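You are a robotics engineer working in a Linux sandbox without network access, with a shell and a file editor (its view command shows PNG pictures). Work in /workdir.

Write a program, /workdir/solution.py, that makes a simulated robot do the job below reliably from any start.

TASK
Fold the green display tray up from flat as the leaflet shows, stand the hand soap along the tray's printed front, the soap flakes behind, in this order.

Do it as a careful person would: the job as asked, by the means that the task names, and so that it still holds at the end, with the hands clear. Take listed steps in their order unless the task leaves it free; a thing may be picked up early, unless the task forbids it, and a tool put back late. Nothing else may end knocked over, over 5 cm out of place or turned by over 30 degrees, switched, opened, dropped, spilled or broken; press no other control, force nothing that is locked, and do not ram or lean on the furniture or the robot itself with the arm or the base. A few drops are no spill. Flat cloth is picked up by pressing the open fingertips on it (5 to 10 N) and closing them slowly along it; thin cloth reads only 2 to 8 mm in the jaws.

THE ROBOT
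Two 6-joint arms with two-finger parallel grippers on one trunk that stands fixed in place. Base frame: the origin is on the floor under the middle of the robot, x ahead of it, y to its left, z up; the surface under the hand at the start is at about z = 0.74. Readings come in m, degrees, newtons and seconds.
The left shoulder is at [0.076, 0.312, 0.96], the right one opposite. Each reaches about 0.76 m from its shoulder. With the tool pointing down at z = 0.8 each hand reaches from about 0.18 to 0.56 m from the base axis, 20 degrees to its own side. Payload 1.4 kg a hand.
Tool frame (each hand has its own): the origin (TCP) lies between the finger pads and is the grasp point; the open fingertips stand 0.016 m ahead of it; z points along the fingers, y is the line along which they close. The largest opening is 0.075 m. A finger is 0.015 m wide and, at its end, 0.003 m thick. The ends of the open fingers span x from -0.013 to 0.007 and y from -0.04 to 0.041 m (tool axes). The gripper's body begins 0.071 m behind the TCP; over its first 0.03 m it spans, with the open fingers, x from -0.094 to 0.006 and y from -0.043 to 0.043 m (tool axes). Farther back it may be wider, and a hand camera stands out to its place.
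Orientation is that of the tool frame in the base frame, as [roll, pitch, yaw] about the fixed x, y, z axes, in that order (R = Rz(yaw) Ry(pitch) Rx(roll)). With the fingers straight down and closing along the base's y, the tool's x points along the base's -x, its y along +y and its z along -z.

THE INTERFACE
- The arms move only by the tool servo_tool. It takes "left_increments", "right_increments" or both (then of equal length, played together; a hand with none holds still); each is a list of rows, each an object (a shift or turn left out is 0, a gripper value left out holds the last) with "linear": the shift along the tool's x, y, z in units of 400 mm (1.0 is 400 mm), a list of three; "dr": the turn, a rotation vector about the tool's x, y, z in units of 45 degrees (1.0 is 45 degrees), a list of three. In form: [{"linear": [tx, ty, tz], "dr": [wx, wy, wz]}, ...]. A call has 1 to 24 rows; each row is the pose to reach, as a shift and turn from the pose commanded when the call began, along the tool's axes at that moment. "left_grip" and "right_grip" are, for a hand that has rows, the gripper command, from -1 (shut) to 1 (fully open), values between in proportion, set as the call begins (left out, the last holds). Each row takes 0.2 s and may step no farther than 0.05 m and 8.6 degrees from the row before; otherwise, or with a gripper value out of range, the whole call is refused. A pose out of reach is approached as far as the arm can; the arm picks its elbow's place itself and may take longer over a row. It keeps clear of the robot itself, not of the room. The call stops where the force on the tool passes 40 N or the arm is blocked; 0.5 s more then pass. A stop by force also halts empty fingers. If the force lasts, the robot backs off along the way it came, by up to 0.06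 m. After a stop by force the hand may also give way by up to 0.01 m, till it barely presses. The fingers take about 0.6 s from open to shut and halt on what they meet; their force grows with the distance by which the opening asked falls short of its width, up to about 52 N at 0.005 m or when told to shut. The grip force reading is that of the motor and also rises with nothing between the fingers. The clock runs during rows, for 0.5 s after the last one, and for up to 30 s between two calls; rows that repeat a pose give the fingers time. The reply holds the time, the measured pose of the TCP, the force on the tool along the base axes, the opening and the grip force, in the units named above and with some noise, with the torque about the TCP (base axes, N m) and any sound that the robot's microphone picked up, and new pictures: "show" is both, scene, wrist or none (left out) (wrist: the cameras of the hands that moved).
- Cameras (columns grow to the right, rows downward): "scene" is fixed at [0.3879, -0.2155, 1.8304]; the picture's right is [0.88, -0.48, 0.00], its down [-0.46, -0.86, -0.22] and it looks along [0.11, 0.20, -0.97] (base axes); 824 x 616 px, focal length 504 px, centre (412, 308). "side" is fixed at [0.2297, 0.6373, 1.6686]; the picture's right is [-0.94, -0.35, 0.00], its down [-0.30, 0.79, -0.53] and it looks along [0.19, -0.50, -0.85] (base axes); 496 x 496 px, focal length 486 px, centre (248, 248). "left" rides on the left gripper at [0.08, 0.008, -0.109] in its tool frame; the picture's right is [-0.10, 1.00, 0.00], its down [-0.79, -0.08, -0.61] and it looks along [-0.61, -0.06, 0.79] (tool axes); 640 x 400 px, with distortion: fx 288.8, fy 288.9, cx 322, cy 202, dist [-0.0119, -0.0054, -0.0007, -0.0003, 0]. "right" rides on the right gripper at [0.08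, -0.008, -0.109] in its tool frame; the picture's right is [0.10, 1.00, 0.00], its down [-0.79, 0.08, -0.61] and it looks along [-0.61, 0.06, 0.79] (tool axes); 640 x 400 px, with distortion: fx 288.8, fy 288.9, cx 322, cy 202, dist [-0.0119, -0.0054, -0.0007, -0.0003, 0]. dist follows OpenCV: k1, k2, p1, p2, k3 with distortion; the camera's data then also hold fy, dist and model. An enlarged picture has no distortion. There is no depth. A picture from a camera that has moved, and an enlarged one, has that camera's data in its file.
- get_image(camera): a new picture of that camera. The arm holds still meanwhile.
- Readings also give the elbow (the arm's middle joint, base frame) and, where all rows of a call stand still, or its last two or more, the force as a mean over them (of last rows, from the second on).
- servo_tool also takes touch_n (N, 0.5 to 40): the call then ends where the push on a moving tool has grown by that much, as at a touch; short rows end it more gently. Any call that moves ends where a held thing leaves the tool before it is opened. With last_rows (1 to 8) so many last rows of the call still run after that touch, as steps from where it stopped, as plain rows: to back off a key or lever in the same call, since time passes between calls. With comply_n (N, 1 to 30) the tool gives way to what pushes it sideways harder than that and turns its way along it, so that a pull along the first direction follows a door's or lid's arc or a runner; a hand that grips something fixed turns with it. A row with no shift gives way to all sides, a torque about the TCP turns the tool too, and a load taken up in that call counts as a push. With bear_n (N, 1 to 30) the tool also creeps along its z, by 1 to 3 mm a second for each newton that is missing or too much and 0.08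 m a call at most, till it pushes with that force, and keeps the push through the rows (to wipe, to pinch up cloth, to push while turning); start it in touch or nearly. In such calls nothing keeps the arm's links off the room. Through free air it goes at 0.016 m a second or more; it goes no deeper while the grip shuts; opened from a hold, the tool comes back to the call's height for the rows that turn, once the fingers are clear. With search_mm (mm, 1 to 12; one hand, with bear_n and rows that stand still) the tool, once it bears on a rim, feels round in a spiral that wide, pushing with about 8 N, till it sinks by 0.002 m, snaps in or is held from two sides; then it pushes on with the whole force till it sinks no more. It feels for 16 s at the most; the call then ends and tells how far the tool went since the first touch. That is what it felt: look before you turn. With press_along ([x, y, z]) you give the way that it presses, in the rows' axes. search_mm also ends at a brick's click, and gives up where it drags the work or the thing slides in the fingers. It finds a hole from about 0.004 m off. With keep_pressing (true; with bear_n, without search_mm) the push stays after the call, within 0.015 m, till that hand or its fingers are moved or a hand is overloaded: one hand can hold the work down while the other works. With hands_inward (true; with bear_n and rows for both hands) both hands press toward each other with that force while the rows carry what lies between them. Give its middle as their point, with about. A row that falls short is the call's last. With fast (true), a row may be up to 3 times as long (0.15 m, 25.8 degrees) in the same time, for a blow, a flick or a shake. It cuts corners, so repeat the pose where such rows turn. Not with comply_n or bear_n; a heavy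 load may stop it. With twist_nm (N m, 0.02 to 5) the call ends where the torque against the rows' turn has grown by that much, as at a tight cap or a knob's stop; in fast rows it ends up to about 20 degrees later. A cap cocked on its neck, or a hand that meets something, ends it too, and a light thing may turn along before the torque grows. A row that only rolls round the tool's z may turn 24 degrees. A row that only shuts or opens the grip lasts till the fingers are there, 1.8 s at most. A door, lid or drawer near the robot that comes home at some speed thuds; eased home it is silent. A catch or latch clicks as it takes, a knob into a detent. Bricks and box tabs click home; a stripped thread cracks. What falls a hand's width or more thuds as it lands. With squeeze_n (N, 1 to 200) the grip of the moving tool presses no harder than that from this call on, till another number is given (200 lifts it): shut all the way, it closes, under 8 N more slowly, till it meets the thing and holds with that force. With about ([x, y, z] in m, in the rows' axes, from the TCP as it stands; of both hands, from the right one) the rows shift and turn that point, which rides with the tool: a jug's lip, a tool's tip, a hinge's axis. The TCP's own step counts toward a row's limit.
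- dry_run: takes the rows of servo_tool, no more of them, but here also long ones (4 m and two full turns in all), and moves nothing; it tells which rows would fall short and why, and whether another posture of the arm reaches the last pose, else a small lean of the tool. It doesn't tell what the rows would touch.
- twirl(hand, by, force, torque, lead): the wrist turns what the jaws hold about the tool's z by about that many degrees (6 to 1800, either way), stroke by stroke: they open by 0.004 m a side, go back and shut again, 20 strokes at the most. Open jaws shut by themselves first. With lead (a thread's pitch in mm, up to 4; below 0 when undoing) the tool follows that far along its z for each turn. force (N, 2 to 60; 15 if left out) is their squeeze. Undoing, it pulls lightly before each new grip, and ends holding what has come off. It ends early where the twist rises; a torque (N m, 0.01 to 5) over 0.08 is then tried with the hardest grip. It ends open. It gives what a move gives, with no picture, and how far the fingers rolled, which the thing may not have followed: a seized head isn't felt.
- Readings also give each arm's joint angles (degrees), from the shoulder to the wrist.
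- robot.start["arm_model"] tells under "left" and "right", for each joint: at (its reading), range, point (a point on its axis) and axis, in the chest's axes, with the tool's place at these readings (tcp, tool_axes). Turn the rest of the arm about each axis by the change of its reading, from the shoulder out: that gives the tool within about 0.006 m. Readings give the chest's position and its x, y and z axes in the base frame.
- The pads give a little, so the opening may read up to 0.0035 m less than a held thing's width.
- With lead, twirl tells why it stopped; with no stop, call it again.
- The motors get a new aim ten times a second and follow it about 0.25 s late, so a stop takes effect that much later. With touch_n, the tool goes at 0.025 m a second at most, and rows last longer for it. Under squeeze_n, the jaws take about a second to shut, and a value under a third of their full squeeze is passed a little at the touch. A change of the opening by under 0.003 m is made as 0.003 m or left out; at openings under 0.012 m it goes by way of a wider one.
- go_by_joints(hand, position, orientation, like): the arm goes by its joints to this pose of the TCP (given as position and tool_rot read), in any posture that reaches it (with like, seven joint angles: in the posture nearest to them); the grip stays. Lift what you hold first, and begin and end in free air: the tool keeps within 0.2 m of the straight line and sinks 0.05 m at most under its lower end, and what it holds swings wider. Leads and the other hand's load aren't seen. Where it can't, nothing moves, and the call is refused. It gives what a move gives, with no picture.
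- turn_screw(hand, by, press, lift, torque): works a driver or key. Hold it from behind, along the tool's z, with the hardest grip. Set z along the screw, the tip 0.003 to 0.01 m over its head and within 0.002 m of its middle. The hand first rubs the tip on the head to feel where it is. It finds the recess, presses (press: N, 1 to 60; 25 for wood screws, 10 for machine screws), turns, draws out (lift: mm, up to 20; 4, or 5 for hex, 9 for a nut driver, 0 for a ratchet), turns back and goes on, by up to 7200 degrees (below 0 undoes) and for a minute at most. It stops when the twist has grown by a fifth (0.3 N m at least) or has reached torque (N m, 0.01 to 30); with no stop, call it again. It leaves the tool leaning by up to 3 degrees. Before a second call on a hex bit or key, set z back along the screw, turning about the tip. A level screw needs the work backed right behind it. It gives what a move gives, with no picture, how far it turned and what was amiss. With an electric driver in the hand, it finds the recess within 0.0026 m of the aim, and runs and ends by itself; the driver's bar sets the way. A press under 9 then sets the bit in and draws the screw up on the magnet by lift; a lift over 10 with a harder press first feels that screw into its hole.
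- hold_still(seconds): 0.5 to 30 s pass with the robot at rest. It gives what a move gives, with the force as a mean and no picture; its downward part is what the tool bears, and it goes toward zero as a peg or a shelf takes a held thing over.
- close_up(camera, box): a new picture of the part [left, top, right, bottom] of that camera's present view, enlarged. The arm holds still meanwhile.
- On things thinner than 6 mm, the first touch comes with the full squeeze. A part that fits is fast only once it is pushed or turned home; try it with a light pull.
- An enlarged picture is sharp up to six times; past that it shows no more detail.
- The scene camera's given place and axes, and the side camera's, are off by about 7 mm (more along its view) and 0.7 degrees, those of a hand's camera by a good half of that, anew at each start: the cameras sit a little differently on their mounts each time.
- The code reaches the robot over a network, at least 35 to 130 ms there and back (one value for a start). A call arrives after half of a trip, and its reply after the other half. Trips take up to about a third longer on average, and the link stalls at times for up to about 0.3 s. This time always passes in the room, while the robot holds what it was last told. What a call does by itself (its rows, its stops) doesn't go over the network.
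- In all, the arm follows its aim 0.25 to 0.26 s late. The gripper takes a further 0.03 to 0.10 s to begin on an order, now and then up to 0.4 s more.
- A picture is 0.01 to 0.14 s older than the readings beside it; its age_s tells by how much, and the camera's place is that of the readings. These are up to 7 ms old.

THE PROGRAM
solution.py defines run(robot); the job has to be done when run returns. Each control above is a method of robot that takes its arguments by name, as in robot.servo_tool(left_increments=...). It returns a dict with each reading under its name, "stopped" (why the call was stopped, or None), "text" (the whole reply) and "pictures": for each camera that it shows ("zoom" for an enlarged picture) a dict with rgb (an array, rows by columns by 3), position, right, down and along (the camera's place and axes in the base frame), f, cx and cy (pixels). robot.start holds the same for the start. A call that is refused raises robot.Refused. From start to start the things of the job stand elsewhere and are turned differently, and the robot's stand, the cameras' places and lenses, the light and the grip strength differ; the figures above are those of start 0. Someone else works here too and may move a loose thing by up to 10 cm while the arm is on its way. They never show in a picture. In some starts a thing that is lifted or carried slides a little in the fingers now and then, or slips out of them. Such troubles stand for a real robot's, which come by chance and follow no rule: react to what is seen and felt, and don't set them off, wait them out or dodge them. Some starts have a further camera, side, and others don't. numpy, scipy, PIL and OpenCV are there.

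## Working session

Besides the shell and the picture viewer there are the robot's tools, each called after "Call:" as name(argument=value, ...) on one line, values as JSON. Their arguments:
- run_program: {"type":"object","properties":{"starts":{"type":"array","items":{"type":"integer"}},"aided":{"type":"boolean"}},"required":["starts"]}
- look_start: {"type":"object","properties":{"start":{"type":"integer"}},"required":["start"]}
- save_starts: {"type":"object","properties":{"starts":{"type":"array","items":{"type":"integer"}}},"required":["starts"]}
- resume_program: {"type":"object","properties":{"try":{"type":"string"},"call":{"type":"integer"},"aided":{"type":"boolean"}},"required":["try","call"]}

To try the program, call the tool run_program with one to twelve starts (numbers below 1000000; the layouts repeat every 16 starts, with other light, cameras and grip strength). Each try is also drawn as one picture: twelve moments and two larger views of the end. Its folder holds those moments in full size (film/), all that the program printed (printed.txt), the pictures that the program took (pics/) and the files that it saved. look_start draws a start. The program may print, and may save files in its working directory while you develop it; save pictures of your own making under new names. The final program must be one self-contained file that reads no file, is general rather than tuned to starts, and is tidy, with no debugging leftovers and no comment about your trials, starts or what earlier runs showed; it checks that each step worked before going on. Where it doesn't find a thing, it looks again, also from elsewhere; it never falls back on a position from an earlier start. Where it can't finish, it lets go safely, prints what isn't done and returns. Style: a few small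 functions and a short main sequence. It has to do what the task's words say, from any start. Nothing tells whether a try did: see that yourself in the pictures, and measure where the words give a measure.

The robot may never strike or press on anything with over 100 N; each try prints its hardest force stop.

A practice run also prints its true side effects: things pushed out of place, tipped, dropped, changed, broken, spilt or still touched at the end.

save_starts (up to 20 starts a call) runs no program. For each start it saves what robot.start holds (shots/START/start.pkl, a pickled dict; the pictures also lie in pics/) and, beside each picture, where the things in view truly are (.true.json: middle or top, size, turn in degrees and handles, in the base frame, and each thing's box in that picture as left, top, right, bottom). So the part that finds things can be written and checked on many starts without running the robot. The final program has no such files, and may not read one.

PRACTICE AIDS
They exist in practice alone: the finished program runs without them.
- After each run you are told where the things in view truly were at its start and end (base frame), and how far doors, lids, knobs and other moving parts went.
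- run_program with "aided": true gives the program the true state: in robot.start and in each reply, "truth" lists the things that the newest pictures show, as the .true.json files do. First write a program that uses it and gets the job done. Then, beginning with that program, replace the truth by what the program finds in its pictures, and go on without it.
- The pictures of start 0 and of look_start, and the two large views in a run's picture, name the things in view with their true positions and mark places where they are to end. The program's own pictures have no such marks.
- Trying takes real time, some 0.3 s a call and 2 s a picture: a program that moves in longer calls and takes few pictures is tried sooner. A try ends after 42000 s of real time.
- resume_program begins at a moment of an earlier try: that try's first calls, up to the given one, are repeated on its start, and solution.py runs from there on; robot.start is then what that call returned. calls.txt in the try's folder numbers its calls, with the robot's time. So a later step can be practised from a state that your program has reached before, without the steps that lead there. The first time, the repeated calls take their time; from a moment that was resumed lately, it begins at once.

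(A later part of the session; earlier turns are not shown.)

```bash
cd /workdir && ls && ls runs && du -sh runs && wc -l src/*.py && cat mk.sh
```

```text
dev
mk.sh
pics
runs
shots
solution.py
src
start0
v
002_start8
003_start9
004_start9
005_start9
006_start4
007_start4
008_start4
009_start4
010_start4
011_start4
012_start11
013_start4
014_start4
015_start4
016_start4
017_start4
018_start4
019_start4
020_start9
021_start9
022_start9
023_start9
024_start9
025_start9
026_start9
027_start20
027_start4
027_start9
028_start9
029_start9
030_start9
031_start9
032_start9
033_start9
034_start9
035_start9
036_start9
037_start9
038_start9
039_start9
040_start9
041_start9
042_start9
043_start9
044_start9
045_start9
046_start9
047_start9
048_start9
049_start9
050_start9
051_start9
052_start9
053_start9
054_start9
055_start9
056_start9
057_start9
058_start9
059_start9
060_start1
060_start10
060_start12
060_start13
060_start3
060_start5
060_start6
060_start7
061_start9
062_start9
063_start9
064_start9
065_start9
066_start9
067_start9
068_start9
069_start9
088_start19
088_start32
088_start37
088_start45
092_start45
093_start33
093_start36
093_start37
093_start38
093_start40
093_start42
1.3G	runs
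  100 src/a_geom.py
   74 src/b_blank.py
  189 src/c_vision.py
  238 src/d_arm.py
  115 src/e_tray.py
  325 src/f_look.py
  253 src/g_boxes.py
  363 src/h_fold.py
   92 src/i_main.py
 1749 total
#!/bin/bash
cd /workdir; cat src/*.py dev/dbg.py > solution.py; for l in "$@"; do if [ -f "$l" ]; then cat "$l"; else echo "$l"; fi >> solution.py; done; python3 -c "exec(open('solution.py').read())"
```

```bash
cd /workdir && cat src/a_geom.py src/b_blank.py src/d_arm.py
```

```text
"""Fold the display tray from its flat blank and stand the soap and the soap flakes in it."""
import contextlib
import copy
import itertools

import cv2
import numpy as np
from scipy.spatial.transform import Rotation

X, Y, Z = np.eye(3)
TABLE = 0.74
SIGNS = (1, -1)


class Trouble(Exception):
    """A step that cannot be carried out."""


# ---------------------------------------------------------------- geometry

def sind(deg):
    return np.sin(np.radians(deg))


def cosd(deg):
    return np.cos(np.radians(deg))


def wrap(deg, period=360):
    return (deg + period / 2) % period - period / 2


def unit(v):
    return np.asarray(v, float) / np.linalg.norm(v)


def rot(axis, deg):
    return cv2.Rodrigues(np.asarray(axis, float) * np.radians(deg))[0]


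def rotvec(R):
    return Rotation.from_matrix(R).as_rotvec()


def pose(R=np.eye(3), p=(0, 0, 0)):
    T = np.eye(4)
    T[:3, :3], T[:3, 3] = R, p
    return T


def on_table(x, y, yaw):
    return pose(rot(Z, yaw), (x, y, TABLE))


def yaw_of(T):
    return np.degrees(np.arctan2(T[1, 0], T[0, 0]))


def inv(T):
    return pose(T[:3, :3].T, -T[:3, :3].T @ T[:3, 3])


def apply(T, points):
    return np.asarray(points, float) @ T[:3, :3].T + T[:3, 3]


def raised(T, dz):
    return pose(T[:3, :3], T[:3, 3] + dz * Z)


def nudged(T, x):
    """A pose shifted by x[:3] and turned in place by x[3:] degrees."""
    return pose(rot(x[3:], 1) @ T[:3, :3], T[:3, 3] + x[:3])


def blend(A, B, s):
    turn = cv2.Rodrigues(rotvec(A[:3, :3].T @ B[:3, :3]) * s)[0]
    return pose(A[:3, :3] @ turn, A[:3, 3] + (B[:3, 3] - A[:3, 3]) * s)


def apart(A, B):
    """Distance in metres and in degrees between two poses."""
    return np.array([np.linalg.norm(A[:3, 3] - B[:3, 3]),
                     np.degrees(np.linalg.norm(rotvec(A[:3, :3].T @ B[:3, :3])))])


def cuboid(*spans):
    return np.array(list(itertools.product(*spans)), float)


def gaps(points, thing):
    """How far these points lie outside the box round a thing."""
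    corners, points = apply(inv(thing.T), thing.corners()), apply(inv(thing.T), points)
    return np.linalg.norm(points - np.clip(points, corners.min(0), corners.max(0)), axis=-1)


def clearance(parts, things):
    """The least gap between some convex parts and some things."""
    points = np.vstack([(part[:, None] + part).reshape(-1, 3) / 2 for part in parts])
    return min(gaps(points, thing).min() for thing in things)


# ---------------------------------------------------------------- the blank
# Tray frame: origin on the table under the floor's middle, x across the tray, y along it.
# A flap is named by its kind and by the signs of the sides that it lies on.

CARD = 0.003
HALF_WIDTH, HALF_LENGTH, WALL = 0.0615, 0.1084, 0.052
EAR_HINGE, TOP_HINGE, INNER_HINGE, FLAP_END = 0.105, 0.1613, 0.1681, 0.2184


def rectangle(x0, x1, y0, y1):
    return np.array([(x0, y0), (x1, y0), (x1, y1), (x0, y1)], float)


def blank_panels():
    """Each panel's parent, hinge point, hinge axis and outline, as they lie flat."""
    panels = {'floor': (None, None, None, rectangle(-HALF_WIDTH, HALF_WIDTH, -HALF_LENGTH, HALF_LENGTH))}
    ear = np.array([(112, 105), (109.7, 136), (96.3, 161.5), (67, 161.5), (64, 158), (64, 105)]) / 1000
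    inner = np.array([(-0.0587, INNER_HINGE), (0.0587, INNER_HINGE), (0.0558, FLAP_END), (-0.0558, FLAP_END)])
    for s in SIGNS:
        panels['wall', s] = ('floor', s * HALF_WIDTH * X, -s * Y,
                             rectangle(HALF_WIDTH, HALF_WIDTH + WALL, -0.1054, 0.1054) * (s, 1))
    for e in SIGNS:
        for s in SIGNS:
            panels['ear', s, e] = (('wall', s), e * EAR_HINGE * Y, e * X, ear * (s, e))
        panels['outer', e] = ('floor', e * HALF_LENGTH * Y, e * X,
                              rectangle(-0.0628, 0.0628, HALF_LENGTH, TOP_HINGE) * (1, e))
        panels['top', e] = (('outer', e), e * TOP_HINGE * Y, e * X,
                            rectangle(-0.0587, 0.0587, TOP_HINGE, INNER_HINGE) * (1, e))
        panels['inner', e] = (('top', e), e * INNER_HINGE * Y, e * X, inner * (1, e))
    return panels


PANELS = blank_panels()
FLAPS = list(PANELS)[1:]
SLOTS = [rectangle(0.0195, 0.045, 0.0992, 0.1037) * (s, e) for s in SIGNS for e in SIGNS]


def panel_poses(angles):
    """Where each panel's middle plane stands in the tray frame, given the angles of the flaps."""
    poses = {'floor': pose(p=CARD / 2 * Z)}
    for name, angle in zip(FLAPS, angles):
        parent, point, axis, _ = PANELS[name]
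        R = rot(axis, angle)
        poses[name] = poses[parent] @ pose(R, point - R @ point)
    return np.array(list(poses.values()))


def inside(outline, points):
    """Which of the plane points lie in a convex outline."""
    along = np.roll(outline, -1, 0) - outline
    d = points[:, None] - outline
    cross = along[:, 0] * d[..., 1] - along[:, 1] * d[..., 0]
    return (cross >= 0).all(1) | (cross <= 0).all(1)


def rim(outline, outward=1):
    """Rows of x, y and the outward direction, every 4 mm along an outline."""
    rows = []
    for a, b in zip(outline, np.roll(outline, -1, 0)):
        n = max(1, round(np.linalg.norm(b - a) / 0.004))
        out = unit([b[1] - a[1], a[0] - b[0]])
        out *= outward * np.sign(out @ (a - outline.mean(0)))
        rows += [np.r_[a + (b - a) * (k + 0.5) / n, out] for k in range(n)]
    return rows


OUTLINES = [panel[3] for panel in PANELS.values()]
CORNERS = np.array([np.pad(np.pad(outline, ((0, 6 - len(outline)), (0, 0)), 'edge'), ((0, 0), (0, 1)))
                    for outline in OUTLINES])
RIMS = [(k, row) for k, outline in enumerate(OUTLINES) for row in rim(outline)]
RIMS += [(0, row) for slot in SLOTS for row in rim(slot, -1)]
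RIM_PANEL, RIM = map(np.array, zip(*RIMS))


# ---------------------------------------------------------------- the arms

DOWN = np.diag([-1.0, 1.0, -1.0])
OPEN, TIP = 0.075, 0.016
CLEAR = 0.19    # height of the tool over the table at which it passes over the boxes
JOINTS = [0, 1, 3, 4, 5, 6]
NEUTRAL, ASIDE = np.array([(0.0, 20, 82, 78, 90, 0), (-75, 20, 82, 78, 90, 0)])
STIFFNESS = np.radians([70, 70, 70, 10, 10, 10])    # N m for each degree that a joint trails its command
SLACK = np.array([0.3, 1.15, 0.75, 0.7, 0.8, 0.8])  # degrees by which friction holds a joint back


def hand_parts(width):
    """Convex parts of the hand, as points in the tool frame: the two fingers, the body, the camera and the wrist."""
    finger = np.array([(6, 0, 16), (6, 4, 16), (-9, 0, 16), (-9, 4, 16), (-22, 0, 0), (-22, 7, 0), (6, 27, -52),
                       (6, 0, -72), (6, 27, -72), (-60, 0, -45), (-94, 0, -58), (-94, 24, -72)]) / 1000
    blocks = [cuboid((-94, 12), (-45, 45), (-62, -105)), cuboid((55, 105), (-28, 28), (-95, -135)),
              cuboid((-85, 5), (-42, 42), (-105, -225))]
    return [(finger + width / 2 * Y) * (1, s, 1) for s in SIGNS] + [block / 1000 for block in blocks]


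class Arm:
    """One arm. Poses are true ones: `offset` holds what the joints' readings are off by, as last seen."""

    contact = TIP * Z   # where on the tool it pushes

    def __init__(self, robot, side):
        name = 'left' if side > 0 else 'right'
        self.robot, self.name, self.side = robot, name, side
        model = robot.start['arm_model'][name]
        chest = pose(np.array(robot.start['chest axes']).T, robot.start['chest position'])
        self.zero, self.limits = np.array(model['at'])[JOINTS], np.array(model['range'])[JOINTS]
        self.limits[2, 0] = 20  # the elbow is never straighter
        self.points = apply(chest, np.array(model['point'])[JOINTS])
        self.axes = np.array([unit(a) for a in np.array(model['axis'])[JOINTS] @ chest[:3, :3].T])
        U, _, Vt = np.linalg.svd(np.array(model['tool_axes']).T)
        self.tool = chest @ pose(U @ Vt, model['tcp'])
        self.offset, self.usual_offset, self.slack = np.zeros(6), np.zeros(6), np.array([SLACK, SLACK])
        self.read(robot.start)
        self.mount = inv(self.chain(self.reading)[0]) @ Picture(robot.start['pictures'][name]).T
        self.mount_error, self.load, self.clicks, self.slips = np.zeros(6), 0, 0, 0
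        self.forget_command()

    # kinematics

    def chain(self, q):
        """The tool's pose and the joints' points and axes at these joint angles."""
        T, points, axes = np.eye(4), [], []
        for point, axis, turn in zip(self.points, self.axes, q - self.zero):
            points.append(T[:3, :3] @ point + T[:3, 3])
            axes.append(T[:3, :3] @ axis)
            R = rot(axis, turn)
            T = T @ pose(R, point - R @ point)
        return T @ self.tool, np.array(points), np.array(axes)

    def solve(self, T, q, rounds=40, margin=1.0, lever=0.2):
        """Joint angles near q for a tool pose, and the distance by which they miss it (turns count by `lever`)."""
        low, high = self.limits[:, 0] + margin, self.limits[:, 1] - margin
        for _ in range(rounds):
            at, points, axes = self.chain(q)
            error = np.r_[T[:3, 3] - at[:3, 3], lever * cv2.Rodrigues(T[:3, :3] @ at[:3, :3].T)[0].ravel()]
            J = np.r_[np.cross(axes, at[:3, 3] - points).T, lever * axes.T]
            for _ in range(2):
                step = np.degrees(J.T @ np.linalg.solve(J @ J.T + 1e-4 * np.eye(6), error))
                J = J * ~((q <= low) & (step < 0) | (q >= high) & (step > 0))
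            if np.abs(step).max() < 0.005:
                break
            q = np.clip(q + step * min(1, 25 / np.abs(step).max()), low, high)
        return q, np.linalg.norm(error)

    def posture(self, T, **options):
        return self.solve(T, NEUTRAL, 80, margin=(3, 3, 13, 3, 3, 3), **options)

    def parts(self, q=None, width=None):
        """Convex parts of the hand, the wrist's motor, the forearm and the upper arm, where they are or would be."""
        T, points, axes = self.chain(self.q if q is None else q)
        motor = apply(pose(np.c_[axes[4], axes[3], np.cross(axes[4], axes[3])], points[4]),
                      cuboid((0, 0.055 * self.side), (-0.031, 0.031), (-0.031, 0.031)))
        links = [(points[k:k + 2, None] + cuboid(*[(-0.035, 0.035)] * 3)).reshape(-1, 3) for k in (2, 1)]
        return [apply(T, part) for part in hand_parts(width or self.width)] + [motor] + links

    @property
    def q(self):
        return self.reading + self.offset

    @property
    def T(self):
        return self.chain(self.q)[0]

    @property
    def target(self):
        return self.chain(self.aim + self.offset)[0]

    @property
    def lag(self):
        return apply(self.T, TIP * Z) - apply(self.target, TIP * Z)

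    # commands

    def read(self, reply):
        turn = Rotation.from_euler('xyz', reply[self.name + '_tool_rot'], degrees=True).as_matrix()
        angles = np.array(reply[self.name + '_joint angles'])[JOINTS]
        self.reading = self.solve(pose(turn, reply[self.name + '_position']), angles, margin=-3)[0]
        self.width = reply[self.name + '_grip_width']
        self.force = np.array(reply[self.name + '_contact_force'])
        self.reply = reply

    def forget_command(self):
        self.aim, self.commanded = self.reading, self.chain(self.reading)[0]
        self.heading, self.push = np.zeros(6), np.zeros(3)

    def get_in_step(self):
        """In free air, give the arm a known commanded pose, which the rows are relative to."""
        T = self.chain(self.reading)[0]
        self.read(self.robot.go_by_joints(
            hand=self.name, position=T[:3, 3].tolist(), like=np.insert(self.reading, 2, 0).tolist(),
            orientation=Rotation.from_matrix(T[:3, :3]).as_euler('xyz', degrees=True).tolist()))
        self.forget_command()
        self.commanded = T

    def push_again(self, reply):
        """A stop of either arm slackens both: go on pushing as before."""
        T, push = self.target, self.push
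        self.read(reply)
        self.forget_command()
        if push.any():
            self.glide((T, push))

    def command(self, q, push):
        """The pose to command so that the soft arm comes to joint angles q and pushes with this force."""
        aim = q - self.offset
        self.heading = np.clip(self.heading + (aim - self.aim) / 0.1, -1, 1)
        self.aim, self.push = aim, push
        T, points, axes = self.chain(aim)
        torque = np.cross(axes, apply(T, self.contact) - points) @ (push + self.load * Z)
        lead = aim + np.where(self.heading > 0, *self.slack) * self.heading + torque / STIFFNESS
        return self.chain(np.clip(lead, self.limits[:, 0] + 0.3, self.limits[:, 1] - 0.3))[0]

    def play(self, steps, hold=1, grip=None, **options):
        """Run through (joint angles, push) steps, and stay at the last for `hold` rows."""
        rows = [self.commanded]
        for T in [self.command(q, push) for q, push in steps]:
            n = int(np.ceil((apart(rows[-1], T) / (0.048, 8.3)).max() + 1e-9))
            rows += [blend(rows[-1], T, (k + 1) / n) for k in range(n)]
        rows = rows[1:] + rows[-1:] * hold
        if grip is not None:
            options[self.name + '_grip'] = float(np.clip(2 * grip / OPEN - 1, -1, 1))
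        for k in range(0, len(rows), 24):
            shifts = [inv(self.commanded) @ T for T in rows[k:k + 24]]
            options[self.name + '_increments'] = [
                {'linear': (D[:3, 3] / 0.4).tolist(), 'dr': (np.degrees(rotvec(D[:3, :3])) / 45).tolist()}
                for D in shifts]
            self.read(self.robot.servo_tool(**options))
            self.clicks += str(self.reply.get('heard')).count('click')
            if self.reply['stopped']:
                return self.stopped(steps, hold, options)
            if 'out of reach' in self.reply['text']:
                note('SHORT', self.name, [l[50:200] for l in self.reply['text'].split('\n') if 'out of reach' in l])
                self.get_in_step()
                raise Trouble(f'the {self.name} arm fell short of a pose')
            self.commanded = rows[k:k + 24][-1]

    def stopped(self, steps, hold, options):
        """Go on where a stop only tells that the card has moved in the jaws."""
        why = self.reply['stopped']
        note('STOP', why[:110])
        self.forget_command()
        self.other.push_again(self.reply)
        if self.load or 'left the tool' not in why:
            raise Trouble(why)
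        done = np.argmin([np.abs(q - self.q).sum() for q, _ in steps])
        self.play(steps[done:], hold, **options)

    def glide(self, *stops, push=None, pace=(0.02, 6), **options):
        """Move the tool in straight lines through poses, or (pose, push) pairs; with none, stay in place."""
        q, T0, push0, steps = self.aim + self.offset, self.target, self.push, []
        for stop in stops or [self.target]:
            T, push1 = stop if isinstance(stop, tuple) else (stop, push0 if push is None else push)
            push1 = np.zeros(3) + push1
            n = int(np.ceil(max((apart(T0, T) / pace).max(), np.linalg.norm(push1 - push0) / 4, 0.1) - 1e-6))
            for k in range(1, n + 1):
                q, miss = self.solve(blend(T0, T, k / n), q)
                if miss > 0.004:
                    raise Trouble(f'the {self.name} arm cannot reach that far')
                steps.append((q, push0 + (push1 - push0) * k / n))
            T0, push0 = T, push1
        self.play(steps, **options)

    def swing(self, *postures, **options):
        """Move by the joints."""
        start, steps = self.aim + self.offset, []
        for q in postures:
            n = 1 + int(np.abs(q - start).max() / 7)
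            steps += [(start + (q - start) * k / n, np.zeros(3)) for k in range(1, n + 1)]
            start = q
        self.play(steps, **options)

    def lifted(self, q, height):
        """Postures that take the tool straight up to a height, tilting it where it cannot keep its direction."""
        T = self.chain(q)[0]
        postures = [q]
        for z in np.linspace(T[2, 3], max(T[2, 3], TABLE + height), 5)[1:]:
            postures.append(self.solve(raised(T, z - T[2, 3]), postures[-1], lever=0.03, margin=3)[0])
        return postures

    def travel(self, q, height=CLEAR, **options):
        """Go up, over everything on the table and down to a posture."""
        up, down = self.lifted(self.aim + self.offset, height), self.lifted(q, height)[::-1]
        over = [self.lifted(up[-1] + (down[0] - up[-1]) * s, height)[-1] for s in (0.25, 0.5, 0.75)]
        self.swing(*up[1:], *over, *down, **options)

    def go(self, T, height=CLEAR, **options):
        self.travel(self.posture(T, lever=0.05)[0], height, **options)

    def settle(self, T=None, within=0.001):
        """Take out what the tool, in free air, stands off its target by."""
        if T is not None:
            self.glide(T)
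        for _ in range(3):
            lag = self.aim - self.reading
            self.slack += 0.6 * np.clip(lag, -0.6, 0.6) * [1 * (self.heading > 0.9), -1 * (self.heading < -0.9)]
            self.slack = np.clip(self.slack, 0.3 * SLACK, 1.8 * SLACK)
            if np.linalg.norm(self.lag) < within:
                break
            self.heading = np.where(np.abs(lag) > 0.2 * SLACK, np.sign(lag), self.heading)
            self.glide(hold=0)

    # its camera

    @property
    def eye(self):
        return nudged(self.mount, self.mount_error)

    def picture(self, data=None):
        picture, reading = Picture(data or self.robot.get_image(camera=self.name)['pictures'][self.name]), self.reading
        picture.stand, picture.width = lambda: self.chain(reading + self.offset)[0] @ self.eye, self.width
        return picture
```

```bash
cd /workdir && cat src/c_vision.py src/e_tray.py
```

```text
# ---------------------------------------------------------------- pictures

class Picture:
    """A picture with its lens, its camera's pose and masks of the colours that matter."""

    def __init__(self, data):
        U, _, Vt = np.linalg.svd(np.c_[data['right'], data['down'], data['along']])
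        given = pose(U @ Vt, data['position'])
        self.stand, self.nudge = lambda: given, np.zeros(6)
        self.f = np.array([data['f'], data.get('fy', data['f'])])
        self.centre = np.array([data['cx'], data['cy']]) - 0.5
        self.dist = np.array(data.get('dist', np.zeros(5)), float)
        rgb = np.asarray(data['rgb'], np.float32)
        few = rgb[::4, ::4].reshape(-1, 3)
        grey = few[(np.ptp(few, axis=1) < 0.22 * few.max(1)) & (few.max(1) > 60)]
        neutral = np.median(grey, 0) if len(grey) > 100 else np.full(3, 128, np.float32)
        r, g, b = cv2.split(cv2.GaussianBlur(rgb / neutral, (0, 0), 0.7))
        self.light = (r + g + b) / 3
        green = (2 * g - r - b) / (r + g + b + 0.25)
        warm = (r - b) / (r + g + b + 0.25) + 0.025 * (self.light - 1)
        rough = cv2.morphologyEx(self.light, cv2.MORPH_GRADIENT, np.ones((3, 3))) > 0.1 * self.light
        self.levels = {'tray': 2 * g - r - b, 'soap': warm - 2 * np.maximum(green - 0.02, 0),
                       'flakes': -warm - np.maximum(green - 0.02, 0)}
        self.masks = {'tray': g - np.maximum(r, b) > 0.11 * (g + 0.06),
                      'soap': (warm > 0.025) & (green < 0.04) & (self.light > 0.3),
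                      'flakes': (warm < np.where(self.light > 0.55, -0.028, -0.09)) & (green < 0.06),
                      'table': (np.hypot(warm, green) < 0.04) & (self.light > 0.5) & ~rough}
        self.blocked, self.dazzled = np.zeros(g.shape, np.float32), (few.min(1) > 240).mean() > 0.1
        self.glare = rgb.max(2) > 250

    @property
    def T(self):
        return nudged(self.stand(), self.nudge)

    def project(self, points):
        """Pixels of points given in the camera's frame."""
        xy = points[..., :2] / np.maximum(points[..., 2:], 0.005)
        x, y = np.clip(xy[..., 0], -2, 2), np.clip(xy[..., 1], -2, 2)
        r2 = np.minimum(x * x + y * y, 2.5)
        k1, k2, p1, p2, k3 = self.dist
        tangential = np.stack([2 * p1 * x * y + p2 * (r2 + 2 * x * x), p1 * (r2 + 2 * y * y) + 2 * p2 * x * y], -1)
        return (xy * (1 + r2 * (k1 + r2 * (k2 + r2 * k3)))[..., None] + tangential) * self.f + self.centre

    def pixels(self, points):
        """Pixels of points given in the base frame."""
        return self.project(apply(inv(self.T), points))

    def rays(self, pixels):
        """Directions in the camera's frame that the pixels look along."""
        rays = np.c_[(pixels - self.centre) / self.f, np.ones(len(pixels))]
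        for _ in range(3):
            rays[:, :2] -= (self.project(rays) - pixels) / self.f
        return rays

    def without(self, parts):
        """A copy in which whatever lies behind these convex parts counts as hidden."""
        picture = copy.copy(self)
        picture.blocked = self.blocked.copy()
        for part in parts:
            part = apply(inv(self.T), part)
            if (part[:, 2] > 0.01).sum() > 2:
                hull = cv2.convexHull(self.project(part[part[:, 2] > 0.01]).astype(np.int32))
                cv2.fillConvexPoly(picture.blocked, hull, 1)
        return picture

    def washed_out(self, kind):
        """Where the picture is too bright to tell whether a pale box is there."""
        return self.glare & ~self.masks[kind] & (kind in SIZES)

    def shows(self, kind, points):
        """How much of a colour shows at these points: 0 to 1, or NaN where that cannot be seen."""
        pixels = self.pixels(points)
        shown = sample(self.masks[kind], pixels)
        return np.where(sample(self.blocked + self.washed_out(kind), pixels, 1.0) > 0.01, np.nan, shown)


def sample(image, pixels, border=0.0):
    grid = pixels.astype(np.float32).reshape(len(pixels), -1, 2)
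    values = cv2.remap(image.astype(np.float32), grid[..., 0], grid[..., 1], cv2.INTER_LINEAR, borderValue=border)
    return values.reshape(pixels.shape[:-1])


def find_steps(picture, kind, pixels, normals, reach):
    """How far along each normal a colour ends (NaN where it doesn't), and which of the pixels are in view."""
    offsets = np.arange(-reach - 3, reach + 3.1, 0.5)
    lines = pixels[:, None] + normals[:, None] * offsets[:, None]
    level, mask = sample(picture.levels[kind], lines), sample(picture.masks[kind], lines)
    hidden = sample(picture.blocked, lines, 1.0) > 0.01
    drop = level[:, 3:-9] + level[:, 4:-8] - level[:, 8:-4] - level[:, 9:-3]
    valid = (mask[:, :-12] > 0.9) & (np.minimum(mask[:, 10:-2], mask[:, 12:]) < 0.1)
    valid &= ~(hidden[:, :-12] | hidden[:, 6:-6] | hidden[:, 12:])
    washed = sample(picture.washed_out(kind), pixels - 3 * normals) > 0.5
    in_view, offsets = ~hidden[:, np.abs(offsets + 1) < 4].any(1) & (valid.any(1) | ~washed), offsets[6:-6]
    score = np.where(valid, drop, 0) * (1 - 0.5 * np.abs(offsets) / reach)
    near = np.clip(score.argmax(1), 2, len(offsets) - 3)[:, None] + np.arange(-2, 3)
    weight = np.maximum(np.take_along_axis(drop, near, 1), 1e-6) ** 2
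    found = (weight * offsets[near]).sum(1) / weight.sum(1)
    return np.where((score.max(1) > 0) & in_view, found, np.nan), in_view


def match(picture, thing, reach):
    """A function that gives by how many pixels a thing's outline misses the edges found near it now."""
    points, normals = thing.outline(picture)
    if not len(normals):
        return lambda: np.zeros(0), 0
    pixels = picture.pixels(points())
    found, in_view = find_steps(picture, thing.kind, pixels, normals, reach)
    seen = pixels + normals * found[:, None]
    return lambda: ((picture.pixels(points()) - seen) * normals).sum(1)[np.isfinite(found)], in_view.sum()


class Unknowns:
    """Arrays that a fit may change in place, each with the spread by which it may be off (0 where it is known)."""

    def __init__(self, *pairs):
        self.slots = [(array, k, spread) for array, spreads in pairs
                      for k, spread in enumerate(np.broadcast_to(spreads, len(array))) if spread]
        self.start = [array[k] for array, k, _ in self.slots]
        self.x = np.zeros(len(self.slots))

    def set(self, x):
        """Put each one x spreads from where it started."""
        for (array, k, spread), start, value in zip(self.slots, self.start, x):
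            array[k] = start + spread * value


def fit(sightings, unknowns, reaches):
    """Fit the outlines of (picture, thing) pairs to the edges seen; tells what share of them then matches."""
    x = unknowns.x

    def errors(x):
        unknowns.set(x)
        return np.concatenate([error() for error, _ in matches])

    for reach in reaches:
        matches = [match(picture, thing, reach) for picture, thing in sightings]
        for _ in range(3):
            r = errors(x)
            J = np.stack([errors(x + d) - r for d in np.eye(len(x)) * 1e-3], 1) * 1e3
            scale = max(0.8, reach / 3)
            w = 1 / (1 + (r / scale) ** 2) ** 2 / (1.5 + scale / 4) ** 2
            x -= np.linalg.solve(J.T @ (J * w[:, None]) + np.eye(len(x)), J.T @ (w * r) + x)
        unknowns.set(x)
    return (np.abs(errors(x)) < reaches[-1] / 2).sum() / max(sum(expected for _, expected in matches), 30)


def search(thing, pictures, unknowns):
    """Change the unknowns, in ever finer steps, so that a thing's faces cover its colour best."""
    votes = [(2 * picture.masks[thing.kind] - 1.0) * (1 - picture.blocked) * ~picture.washed_out(thing.kind)
             for picture in pictures]
    votes = [cv2.resize(vote, None, fx=0.25, fy=0.25, interpolation=cv2.INTER_AREA) for vote in votes]

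    def cover(x):
        unknowns.set(x)
        faces, total = thing.faces(), -2 * x @ x
        for picture, vote in zip(pictures, votes):
            canvas = np.zeros(vote.shape, np.uint8)
            for face in picture.pixels(faces):
                cv2.fillConvexPoly(canvas, (face * 4 - 6).astype(np.int32), 1, shift=4)
            total += vote[canvas > 0].sum()
        return total

    x = unknowns.x
    best = cover(x)
    for step in (1, 0.5, 0.25, 0.12, 0.06):
        while True:
            before = best
            for d in np.r_[np.eye(len(x)), -np.eye(len(x))] * step:
                score = cover(x + d)
                if score > best:
                    best, x[:] = score, x + d
            if best == before:
                break
    return cover(x)


def chain_outline(picture, corners, path, count):
    """Points and pixel normals along edges (pairs of indices into corners()) that run clockwise in the picture."""
    first, second = np.repeat(path, count, 0).T
    share = np.tile((np.arange(count) + 0.5) / count, len(path))[:, None]
    along = picture.pixels(corners()[second]) - picture.pixels(corners()[first])
    normals = along[:, ::-1] * (1, -1) / (np.linalg.norm(along, axis=1, keepdims=True) + 1e-9)

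    def points():
        at = corners()
        return at[first] * (1 - share) + at[second] * share
    return points, normals


# ---------------------------------------------------------------- the things

class Tray:
    """Where the tray was seen (x, y, yaw), its hinge angles, and the angles that the last work should have left."""

    kind = 'tray'

    def __init__(self, place):
        self.place, self.angles = np.array(place, float), np.zeros(len(FLAPS))
        self.hoped, self.front, self.clicks, self.pressed = {}, None, {}, set()

    @property
    def T(self):
        return on_table(*self.place)

    def __getitem__(self, flap):
        return self.angles[FLAPS.index(flap)]

    def faces(self):
        return np.array([apply(P, corners) for P, corners in zip(self.T @ panel_poses(self.angles), CORNERS)])

    def corners(self):
        return self.faces().reshape(-1, 3)

    def outline(self, picture):
        """The rim points of the green faces that show against something else, and their pixel normals."""
        poses = inv(picture.T) @ self.T @ panel_poses(self.angles)
        facing = -np.sign((poses[:, :3, 2] * poses[:, :3, 3]).sum(1)) * CARD / 2
        flat = np.c_[RIM[:, :2], facing[RIM_PANEL], np.ones(len(RIM))]

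        def seen(shift):
            return np.einsum('nij,nj->ni', poses[RIM_PANEL, :3], flat + np.c_[shift, np.zeros((len(RIM), 2))])

        def green(pixels):
            rays, hit = picture.rays(pixels), np.zeros(len(pixels), bool)
            for k, (P, corners) in enumerate(zip(poses, CORNERS)):
                eye, local = inv(P)[:3, 3], rays @ P[:3, :3]
                depth = (facing[k] - eye[2]) / (local[:, 2] + 1e-12)
                at = eye[:2] + depth[:, None] * local[:, :2]
                holes = [inside(slot, at) for slot in SLOTS] if k == 0 else [False]
                hit |= inside(corners[:, :2], at) & (depth > 0) & ~np.any(holes, 0)
            return hit

        out = 1e-4 * RIM[:, 2:]
        pixels = picture.project(seen(0 * out))
        normals = (picture.project(seen(out[:, ::-1] * (1, -1))) - pixels)[:, ::-1] * (1, -1)
        normals /= np.linalg.norm(normals, axis=1, keepdims=True) + 1e-12
        normals *= np.sign(((picture.project(seen(out)) - pixels) * normals).sum(1))[:, None]
        keep = ((seen(0 * out)[:, 2] > 0.03) & ~green(pixels + normals) & ~green(pixels + 3 * normals)
                & green(pixels - 3 * normals))
        return lambda: np.einsum('nij,nj->ni', (self.T @ panel_poses(self.angles))[RIM_PANEL[keep], :3],
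                                 flat[keep]), normals[keep]


SIZES = {'soap': np.array([0.062, 0.052, 0.080]), 'flakes': np.array([0.094, 0.056, 0.125])}
COUNTS = {'soap': 3, 'flakes': 2}


class Box:
    """A box's kind and the pose of its middle, which rides with its holder: a hand, the tray or nothing."""

    def __init__(self, kind, T):
        self.kind, self.size = kind, SIZES[kind]
        self.holder, self.base, self.shift = None, T, np.zeros(6)

    @property
    def local(self):
        return nudged(self.base, self.shift)

    @property
    def T(self):
        return self.holder.T @ self.local if self.holder else self.local

    def give_to(self, holder, T=None):
        T = self.T if T is None else T
        self.holder, self.base, self.shift = holder, inv(holder.T) @ T if holder else T, np.zeros(6)

    def corners(self):
        return apply(self.T, cuboid(*[(-0.5, 0.5)] * 3) * self.size)

    def faces(self):
        return self.corners()[[(0, 1, 3, 2), (4, 5, 7, 6), (0, 1, 5, 4), (2, 3, 7, 6), (0, 2, 6, 4), (1, 3, 7, 5)],]

    def outline(self, picture):
        hull = cv2.convexHull(picture.pixels(self.corners()).astype(np.float32), returnPoints=False).ravel()
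        return chain_outline(picture, self.corners, np.c_[hull, np.roll(hull, -1)], 14)


def standing(kind, x, y, yaw):
    return raised(on_table(x, y, yaw), SIZES[kind][2] / 2)


class Fingers:
    """The outline of a hand's fingers, which shows where its camera truly sits."""

    kind = 'fingers'
    PROFILE = np.array([(5, 22.8, -46), (5, 15.5, -28.7), (5, 8.3, -11.4), (5, 5.9, 2.1), (5, 3.5, 15.7),
                        (5, 0.6, 15.7), (-7.5, 0.9, 16), (-21.1, 0.9, 0), (-33.8, 0.9, -20)]) / 1000

    def __init__(self, arm):
        self.arm = arm

    def outline(self, picture):
        corners = np.vstack([(self.PROFILE + picture.width / 2 * Y) * (1, s, 1) for s in SIGNS])
        n = len(self.PROFILE)
        path = [(k + 1, k) for k in range(n - 1)] + [(n + k, n + k + 1) for k in range(n - 1)]

        def placed():
            return apply(picture.T @ inv(self.arm.eye), corners)

        finger = np.median(sample(picture.light, picture.pixels(placed()[[1, n + 1]] * 0.6 + placed()[[8, n + 8]] * 0.4)))
        picture.levels[self.kind], picture.masks[self.kind] = -picture.light, picture.light < 1.4 * finger + 0.08
        return chain_outline(picture, placed, path, 6)
```

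```bash
cd /workdir && cat src/f_look.py
```

```text
# ---------------------------------------------------------------- looking

CELL = 0.005
GRID = np.stack(np.broadcast_arrays(np.arange(0.1, 0.85, CELL)[:, None], np.arange(-0.7, 0.7, CELL), TABLE), -1)
WOBBLE = np.repeat([0.15, 0.7], 3)   # degrees by which the joints' offsets change from posture to posture


class World:
    """The two arms, by their sides, and all that has been seen of the things on the table."""

    def __init__(self, robot):
        self.robot, self.arms = robot, {side: Arm(robot, side) for side in SIGNS}
        for side, arm in self.arms.items():
            arm.other = self.arms[-side]
        self.tray, self.boxes = Tray((0.42, 0, 0)), []
        self.scene_nudge, self.room, self.edge, self.looks = np.zeros(6), None, None, 0

    def things_but(self, box):
        return [self.tray] + [other for other in self.boxes if other is not box]

    def arms_in_turn(self):
        """The arms in the order in which they can leave the work: first the one that reaches across."""
        return sorted(self.arms.values(), key=lambda arm: arm.side * arm.T[1, 3])


def cells(points):
    """Rows and columns of the grid under these points."""
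    index = np.round((points - GRID[0, 0])[..., :2] / CELL).astype(int)
    return tuple(np.clip(index, 0, np.array(GRID.shape[:2]) - 1).T)


def smooth(image, radius):
    disc = cv2.getStructuringElement(cv2.MORPH_ELLIPSE, (2 * round(radius / CELL) + 1,) * 2).astype(np.float32)
    return cv2.filter2D(image.astype(np.float32), -1, disc / disc.sum())


def depth_in(mask):
    """How far each cell lies inside a region of the grid."""
    return cv2.distanceTransform(np.pad(mask.astype(np.uint8), 1), cv2.DIST_L2, 5)[1:-1, 1:-1] * CELL


def aim_camera(arm, point, facing, tilt, distance):
    """Put the hand's camera at a distance from a point, toward an azimuth on the arm's side and tilted from above."""
    toward = rot(Z, facing * arm.side) @ X
    R = rot(np.cross(Z, toward), tilt - 18) @ np.c_[toward, np.cross(toward, Z), -Z]
    eye = point + distance * (sind(tilt) * toward + cosd(tilt) * Z)
    T = pose(R, eye - R @ arm.eye[:3, 3])
    T[:3, 3] = np.clip(T[:3, 3], (0.25, -0.6, TABLE + CLEAR), (0.52, 0.6, 2))
    arm.go(T, grip=OPEN, squeeze_n=200)


def snap(arm):
    return arm.picture().without(arm.parts()[:3] + arm.other.parts())


def scene_picture(world):
    picture = Picture(world.robot.get_image(camera='scene')['pictures']['scene'])
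    picture.nudge = world.scene_nudge
    return picture.without(world.arms[1].parts() + world.arms[-1].parts())


def standing_parts(world):
    return [face for face in world.tray.faces() if face[:, 2].max() > TABLE + 0.02]


def edge_on_parts(tray, picture):
    """The standing panels that show a near camera little but their cut edges."""
    parts = []
    for P, face in zip(tray.T @ panel_poses(tray.angles), tray.faces()):
        if face[:, 2].max() > TABLE + 0.02 and abs(apply(inv(P), picture.T[:3, 3])[2]) < 0.03:
            parts.append(np.r_[face + 0.005 * P[:3, 2], face - 0.005 * P[:3, 2]])
    return parts


def sighting(world, picture, thing):
    """A thing and a picture in which whatever may cover its outline counts as hidden."""
    def nearer(part):
        return np.linalg.norm(part.mean(0) - picture.T[:3, 3]) < np.linalg.norm((thing.T - picture.T)[:3, 3])

    parts = [box.corners() for box in world.boxes if box is not thing
             and (thing.kind in ('tray', box.kind) or nearer(box.corners()))]
    if thing.kind != 'tray':
        parts += filter(nearer, standing_parts(world))
    return picture.without(parts), thing


def sightings_of(world, pictures, *things):
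    """All pairs of pictures and things, but for the pale boxes in pictures that are too bright."""
    return [sighting(world, picture, thing) for picture in pictures for thing in things
            if thing.kind == 'tray' or not picture.dazzled]


def overview(world):
    """Pictures of the whole table, from the fixed camera and from the hands, each time from other places."""
    world.looks += 1
    for arm in world.arms_in_turn():
        arm.offset[:] = arm.usual_offset
        arm.travel(ASIDE, 0.21, grip=OPEN, squeeze_n=200)
    pictures = [scene_picture(world)]
    for arm in world.arms.values():
        for x, y, facing, tilt in ((0.38, 0.55, 105, 12), (0.45, 0.42, 170, 25), (0.45, 0.25, 110, 25)):
            aim_camera(arm, np.array([x, y * arm.side, TABLE]), facing + 15 * (world.looks % 3 - 1), tilt, 0.43)
            pictures.append(snap(arm))
    return pictures


# the tray

def search_tray(world, pictures):
    """Look for the tray all over the middle of the table."""
    tray, guesses = world.tray, []
    for y, turn in itertools.product((0, 0.15, -0.15), (0, 60, -60)):
        guess = copy.deepcopy(tray)
        guess.place[:] = 0.42, y, tray.place[2] + turn
        guesses.append((search(guess, pictures, Unknowns((guess.place, (0.05, 0.05, 25)))), guess.place))
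    place = max(guesses, key=lambda guess: guess[0])[1]
    tray.place[:] = *place[:2], tray.place[2] + wrap(place[2] - tray.place[2], 180)


def calibrate(world, scene):
    """Find from several views of the blank and of the fingers what the cameras' and joints' readings are off by."""
    tray, views = world.tray, []
    for arm in world.arms.values():
        own = []
        for y, *view in ((0.05, 60, 35, 0.38), (0.08, 100, 22, 0.33), (0.03, 140, 40, 0.4), (0, 100, 45, 0.42)):
            aim_camera(arm, tray.T[:3, 3] + y * arm.side * Y, *view)
            own.append(arm.picture())
        arm.mount_error[:], arm.offset[:] = 0, 0
        fit([(picture, Fingers(arm)) for picture in own], Unknowns((arm.mount_error, np.repeat([0.004, 0.4], 3))),
            (30, 20, 10, 5, 3))
        own = [picture.without(apply(picture.T @ inv(arm.eye), part) for part in hand_parts(OPEN)[:3]) for picture in own]
        unknowns = Unknowns((arm.offset, (1, 0.5, 0.6, 2, 2, 2)))
        search(tray, own, unknowns)
        fit(sightings_of(world, own, tray), unknowns, (20, 10, 5))
        views += own
    unknowns = Unknowns((tray.place, (0.02, 0.02, 2)), (scene.nudge, np.repeat([0.007, 0.7], 3)),
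                        *[(arm.offset, (1, 0.5, 0.5, 2, 2, 2)) for arm in world.arms.values()],
                        *[(picture.nudge, np.repeat([0.001, 0.2], 3)) for picture in views])
    share = fit(sightings_of(world, views + [scene], tray), unknowns, (8, 4, 3))
    note('calibrated', round(share, 2), *[arm.offset.round(1) for arm in world.arms.values()])
    if share < 0.75:
        unknowns.set(0 * unknowns.x)
        raise Trouble('the views of the blank do not agree')
    for arm in world.arms.values():
        arm.usual_offset = arm.offset.copy()
    return views


def track_tray(world, pictures):
    """Find how the last work has left the tray; tells whether it is seen well."""
    tray, guesses = world.tray, []
    change = np.array([tray.hoped.get(flap, angle) for flap, angle in zip(FLAPS, tray.angles)]) - tray.angles
    doubt = np.array([6 + abs(turn) / 5 if flap in tray.hoped else 0 for flap, turn in zip(FLAPS, change)])
    pictures = [sighting(world, picture, tray)[0] for picture in pictures]
    for share in (1, 0.5, 0) if tray.hoped else (1,):
        guess = copy.deepcopy(tray)
        guess.angles += change * share
        search(guess, pictures, Unknowns((guess.place, (0.02, 0.02, 6)), (guess.angles, doubt)))
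        unknowns = Unknowns((guess.place, (0.005, 0.005, 2)), (guess.angles, 2 + doubt / 2),
                            *[(picture.nudge, np.repeat([0.001, 0.2], 3)) for picture in pictures])
        guesses.append((fit([(picture, guess) for picture in pictures], unknowns, (8, 5, 3)) + 0.02 * share, guess))
        for picture in pictures:
            picture.nudge[:] = 0
    score, guess = max(guesses, key=lambda guess: guess[0])
    note('  tracked', np.round([g[0] for g in guesses], 2)) if score < 0.9 else 0
    if score > 0.7:
        tray.place, tray.angles, tray.hoped = guess.place, guess.angles, {}
    return score > 0.7


def printed_share(tray, side, picture):
    """How much of a wall's outer face is not green, or NaN where the picture does not show that face."""
    wall = tray.T @ panel_poses(tray.angles)[1 + FLAPS.index(('wall', side))]
    if -unit(apply(inv(wall), picture.T[:3, 3]) - side * HALF_WIDTH * X)[2] < 0.2:
        return np.nan
    points = cuboid(side * (HALF_WIDTH + np.arange(0.009, 0.044, 0.001)), np.arange(-0.09, 0.09, 0.001), [-CARD / 2])
    green = picture.shows('tray', apply(wall, points))
    return 1 - np.nanmean(green) if np.isfinite(green).mean() > 0.7 else np.nan


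def find_front(world):
    """Look at both long walls from outside: the printed one is the front."""
    world.looks += 1
    printed = {side: [] for side in SIGNS}
    for arm, side in itertools.product(world.arms.values(), SIGNS):
        outward = wrap(world.tray.place[2] + 90 - 90 * side) * arm.side
        if 0 < outward < 180:
            aim_camera(arm, world.tray.T[:3, 3], np.clip(outward, 75, 140) + 8 * (world.looks % 3 - 1), 50, 0.36)
            printed[side].append(printed_share(world.tray, side, peek(world, [arm], world.tray)))
    shares = {side: np.nanmax(printed[side] + [0]) for side in SIGNS}
    front = max(shares, key=shares.get)
    note('  print', {k: np.round(v, 3) for k, v in printed.items()})
    if shares[front] > 0.02 + 2 * shares[-front]:
        world.tray.front = front


# the boxes and the table

def seen_share(kind, points, pictures):
    shown = np.array([picture.shows(kind, at) for picture in pictures for at in points])
    return np.nansum(shown, 0), np.isfinite(shown).sum(0)


def find_boxes(world, pictures):
    """Add the boxes that are missing: where their colour shows from all sides and their outline fits."""
    pictures = [picture for picture in pictures if not picture.dazzled]
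    for kind, count in COUNTS.items():
        known = [box.corners() for box in world.boxes] + standing_parts(world)
        shown, seen = seen_share(kind, [GRID + SIZES[kind][2] * h * Z for h in (0.15, 0.6, 1)],
                                 [picture.without(known) for picture in pictures])
        likely, found = smooth(shown, 0.02) / (smooth(seen, 0.02) + 0.5), []
        while sum(box.kind == kind for box in world.boxes) < count and likely.max() > 0.6:
            spot = GRID.reshape(-1, 3)[likely.argmax()]
            likely[np.linalg.norm(GRID - spot, axis=-1) < SIZES[kind][1] - 0.004] = 0
            found.append(Box(kind, standing(kind, *spot[:2], 0)))
            world.boxes.append(found[-1])
        for box in found:
            fit_box(world, box, pictures)
        for box in found:
            if fit_box(world, box, pictures) < 0.75 and fit_box(world, box, close_views(world, box) or pictures, True) < 0.7:
                world.boxes.remove(box)


def close_views(world, box):
    arm, pictures = world.arms[1 if box.T[1, 3] > 0 else -1], []
    arm.other.travel(ASIDE)
    for facing in (175, 105):
        aim_camera(arm, box.T[:3, 3], facing, 25, 0.38)
        pictures.append(snap(arm))
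    return [picture for picture in pictures if not picture.dazzled]


def fit_box(world, box, pictures, widely=False):
    """Try a box in all turns near where it seems to be; tells what share of its outline fits at best."""
    sightings, (x, y), guesses = sightings_of(world, pictures, box), box.T[:2, 3], []
    for turn in range(0, 180, 30):
        box.give_to(None, standing(box.kind, x, y, turn))
        if widely:
            search(box, [picture for picture, _ in sightings], Unknowns((box.shift, sliding(0.02, 15))))
        guesses.append((fit(sightings, Unknowns((box.shift, sliding(0.008, 15))), (10, 6, 4)), box.T))
    share, T = max(guesses, key=lambda guess: guess[0])
    note('  box', box.kind, T[:2, 3], '%.2f' % share, widely)
    box.give_to(None, T)
    return share


def sliding(distance, degrees):
    return distance, distance, 0, 0, 0, degrees


def still_there(world, box, pictures):
    core = apply(box.T, cuboid(*[np.linspace(-0.3, 0.3, 4)] * 3) * box.size)
    shown, seen = seen_share(box.kind, [core], [picture for picture, _ in sightings_of(world, pictures, box)])
    note('  there', box.kind, box.T[:2, 3], shown.sum(), seen.sum()) if shown.sum() < 0.8 * seen.sum() else 0
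    return shown.sum() >= 0.6 * seen.sum() - 5


def map_table(world, pictures):
    """Find how far each spot is from the table's edges and from the leaflet, and where its near edge runs."""
    pictures = [picture.without(box.corners() for box in world.boxes) for picture in pictures]
    (plain, seen), (green, _) = (seen_share(kind, [GRID], pictures) for kind in ('table', 'tray'))
    for box in world.boxes:
        under = gaps(GRID, box) < 0.01
        plain[under] = seen[under] = 1
    plain = smooth(plain + green, 0.015) > 0.75 * smooth(seen, 0.015)
    outlines = cv2.findContours(plain.astype(np.uint8), cv2.RETR_EXTERNAL, cv2.CHAIN_APPROX_NONE)[0]
    table = cv2.fillPoly(np.zeros(plain.shape, np.uint8), [max(outlines, key=cv2.contourArea)], 1)
    world.room = depth_in(table)
    world.edge = GRID[np.argmax(table[:, np.abs(GRID[0, :, 1]) < 0.4].mean(1) > 0.7), 0, 0]


# keeping up

def explore(world):
    """Find the blank, the boxes and the table, and learn the robot's own errors."""
    pictures = overview(world)
    search_tray(world, pictures)
    fit([(pictures[0], world.tray)], Unknowns((world.tray.place, (0.01, 0.01, 3))), (10, 6, 3))
    pictures += calibrate(world, pictures[0])
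    world.boxes = []
    find_boxes(world, pictures)
    map_table(world, pictures)


def survey(world):
    """With both hands clear, look the tray and the boxes over; what is not where it was is looked for everywhere."""
    for _ in range(3):
        for arm in world.arms_in_turn():
            arm.offset[:] = arm.usual_offset
            aim_camera(arm, world.tray.T[:3, 3] + 0.07 * arm.side * Y, 100, 42, 0.42)
        pictures = [snap(arm) for arm in world.arms.values()]
        if track_tray(world, pictures):
            break
        search_tray(world, overview(world))
        world.tray.hoped = dict(zip(FLAPS, world.tray.angles)) | world.tray.hoped
    else:
        raise Trouble('the tray cannot be made out')
    pictures.append(scene_picture(world))
    world.boxes = [box for box in world.boxes if still_there(world, box, pictures)]
    for _ in range(3):
        if len(world.boxes) < sum(COUNTS.values()):
            find_boxes(world, pictures + overview(world))


def peek(world, arms, *things):
    """Check from near by that things are where they were, and take up the small errors that show."""
    pictures, pairs = [], []
    for arm in arms:
        arm.offset[:] = arm.usual_offset
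        picture = snap(arm)
        pictures.append(picture.without(edge_on_parts(world.tray, picture)))
        pairs.append((arm.offset, WOBBLE))
    for thing in things:
        if thing is world.tray:
            pairs += [(thing.place, (0.003, 0.003, 1)), (thing.angles, 2)]
        else:
            pairs += [(thing.shift, (0.004, 0.002, 0.004, 2, 6, 2) if thing.holder in arms else sliding(0.008, 8))]
    unknowns, sightings = Unknowns(*pairs), sightings_of(world, pictures, *things)
    if sightings and fit(sightings, unknowns, (32, 16, 8, 5)) < 0.6:
        unknowns.set(0 * unknowns.x)
        world.boxes = [box for box in world.boxes if box not in things or box.holder in arms]
        raise Trouble(f'the {things[0].kind} is not where it was')
    return pictures[0]
```

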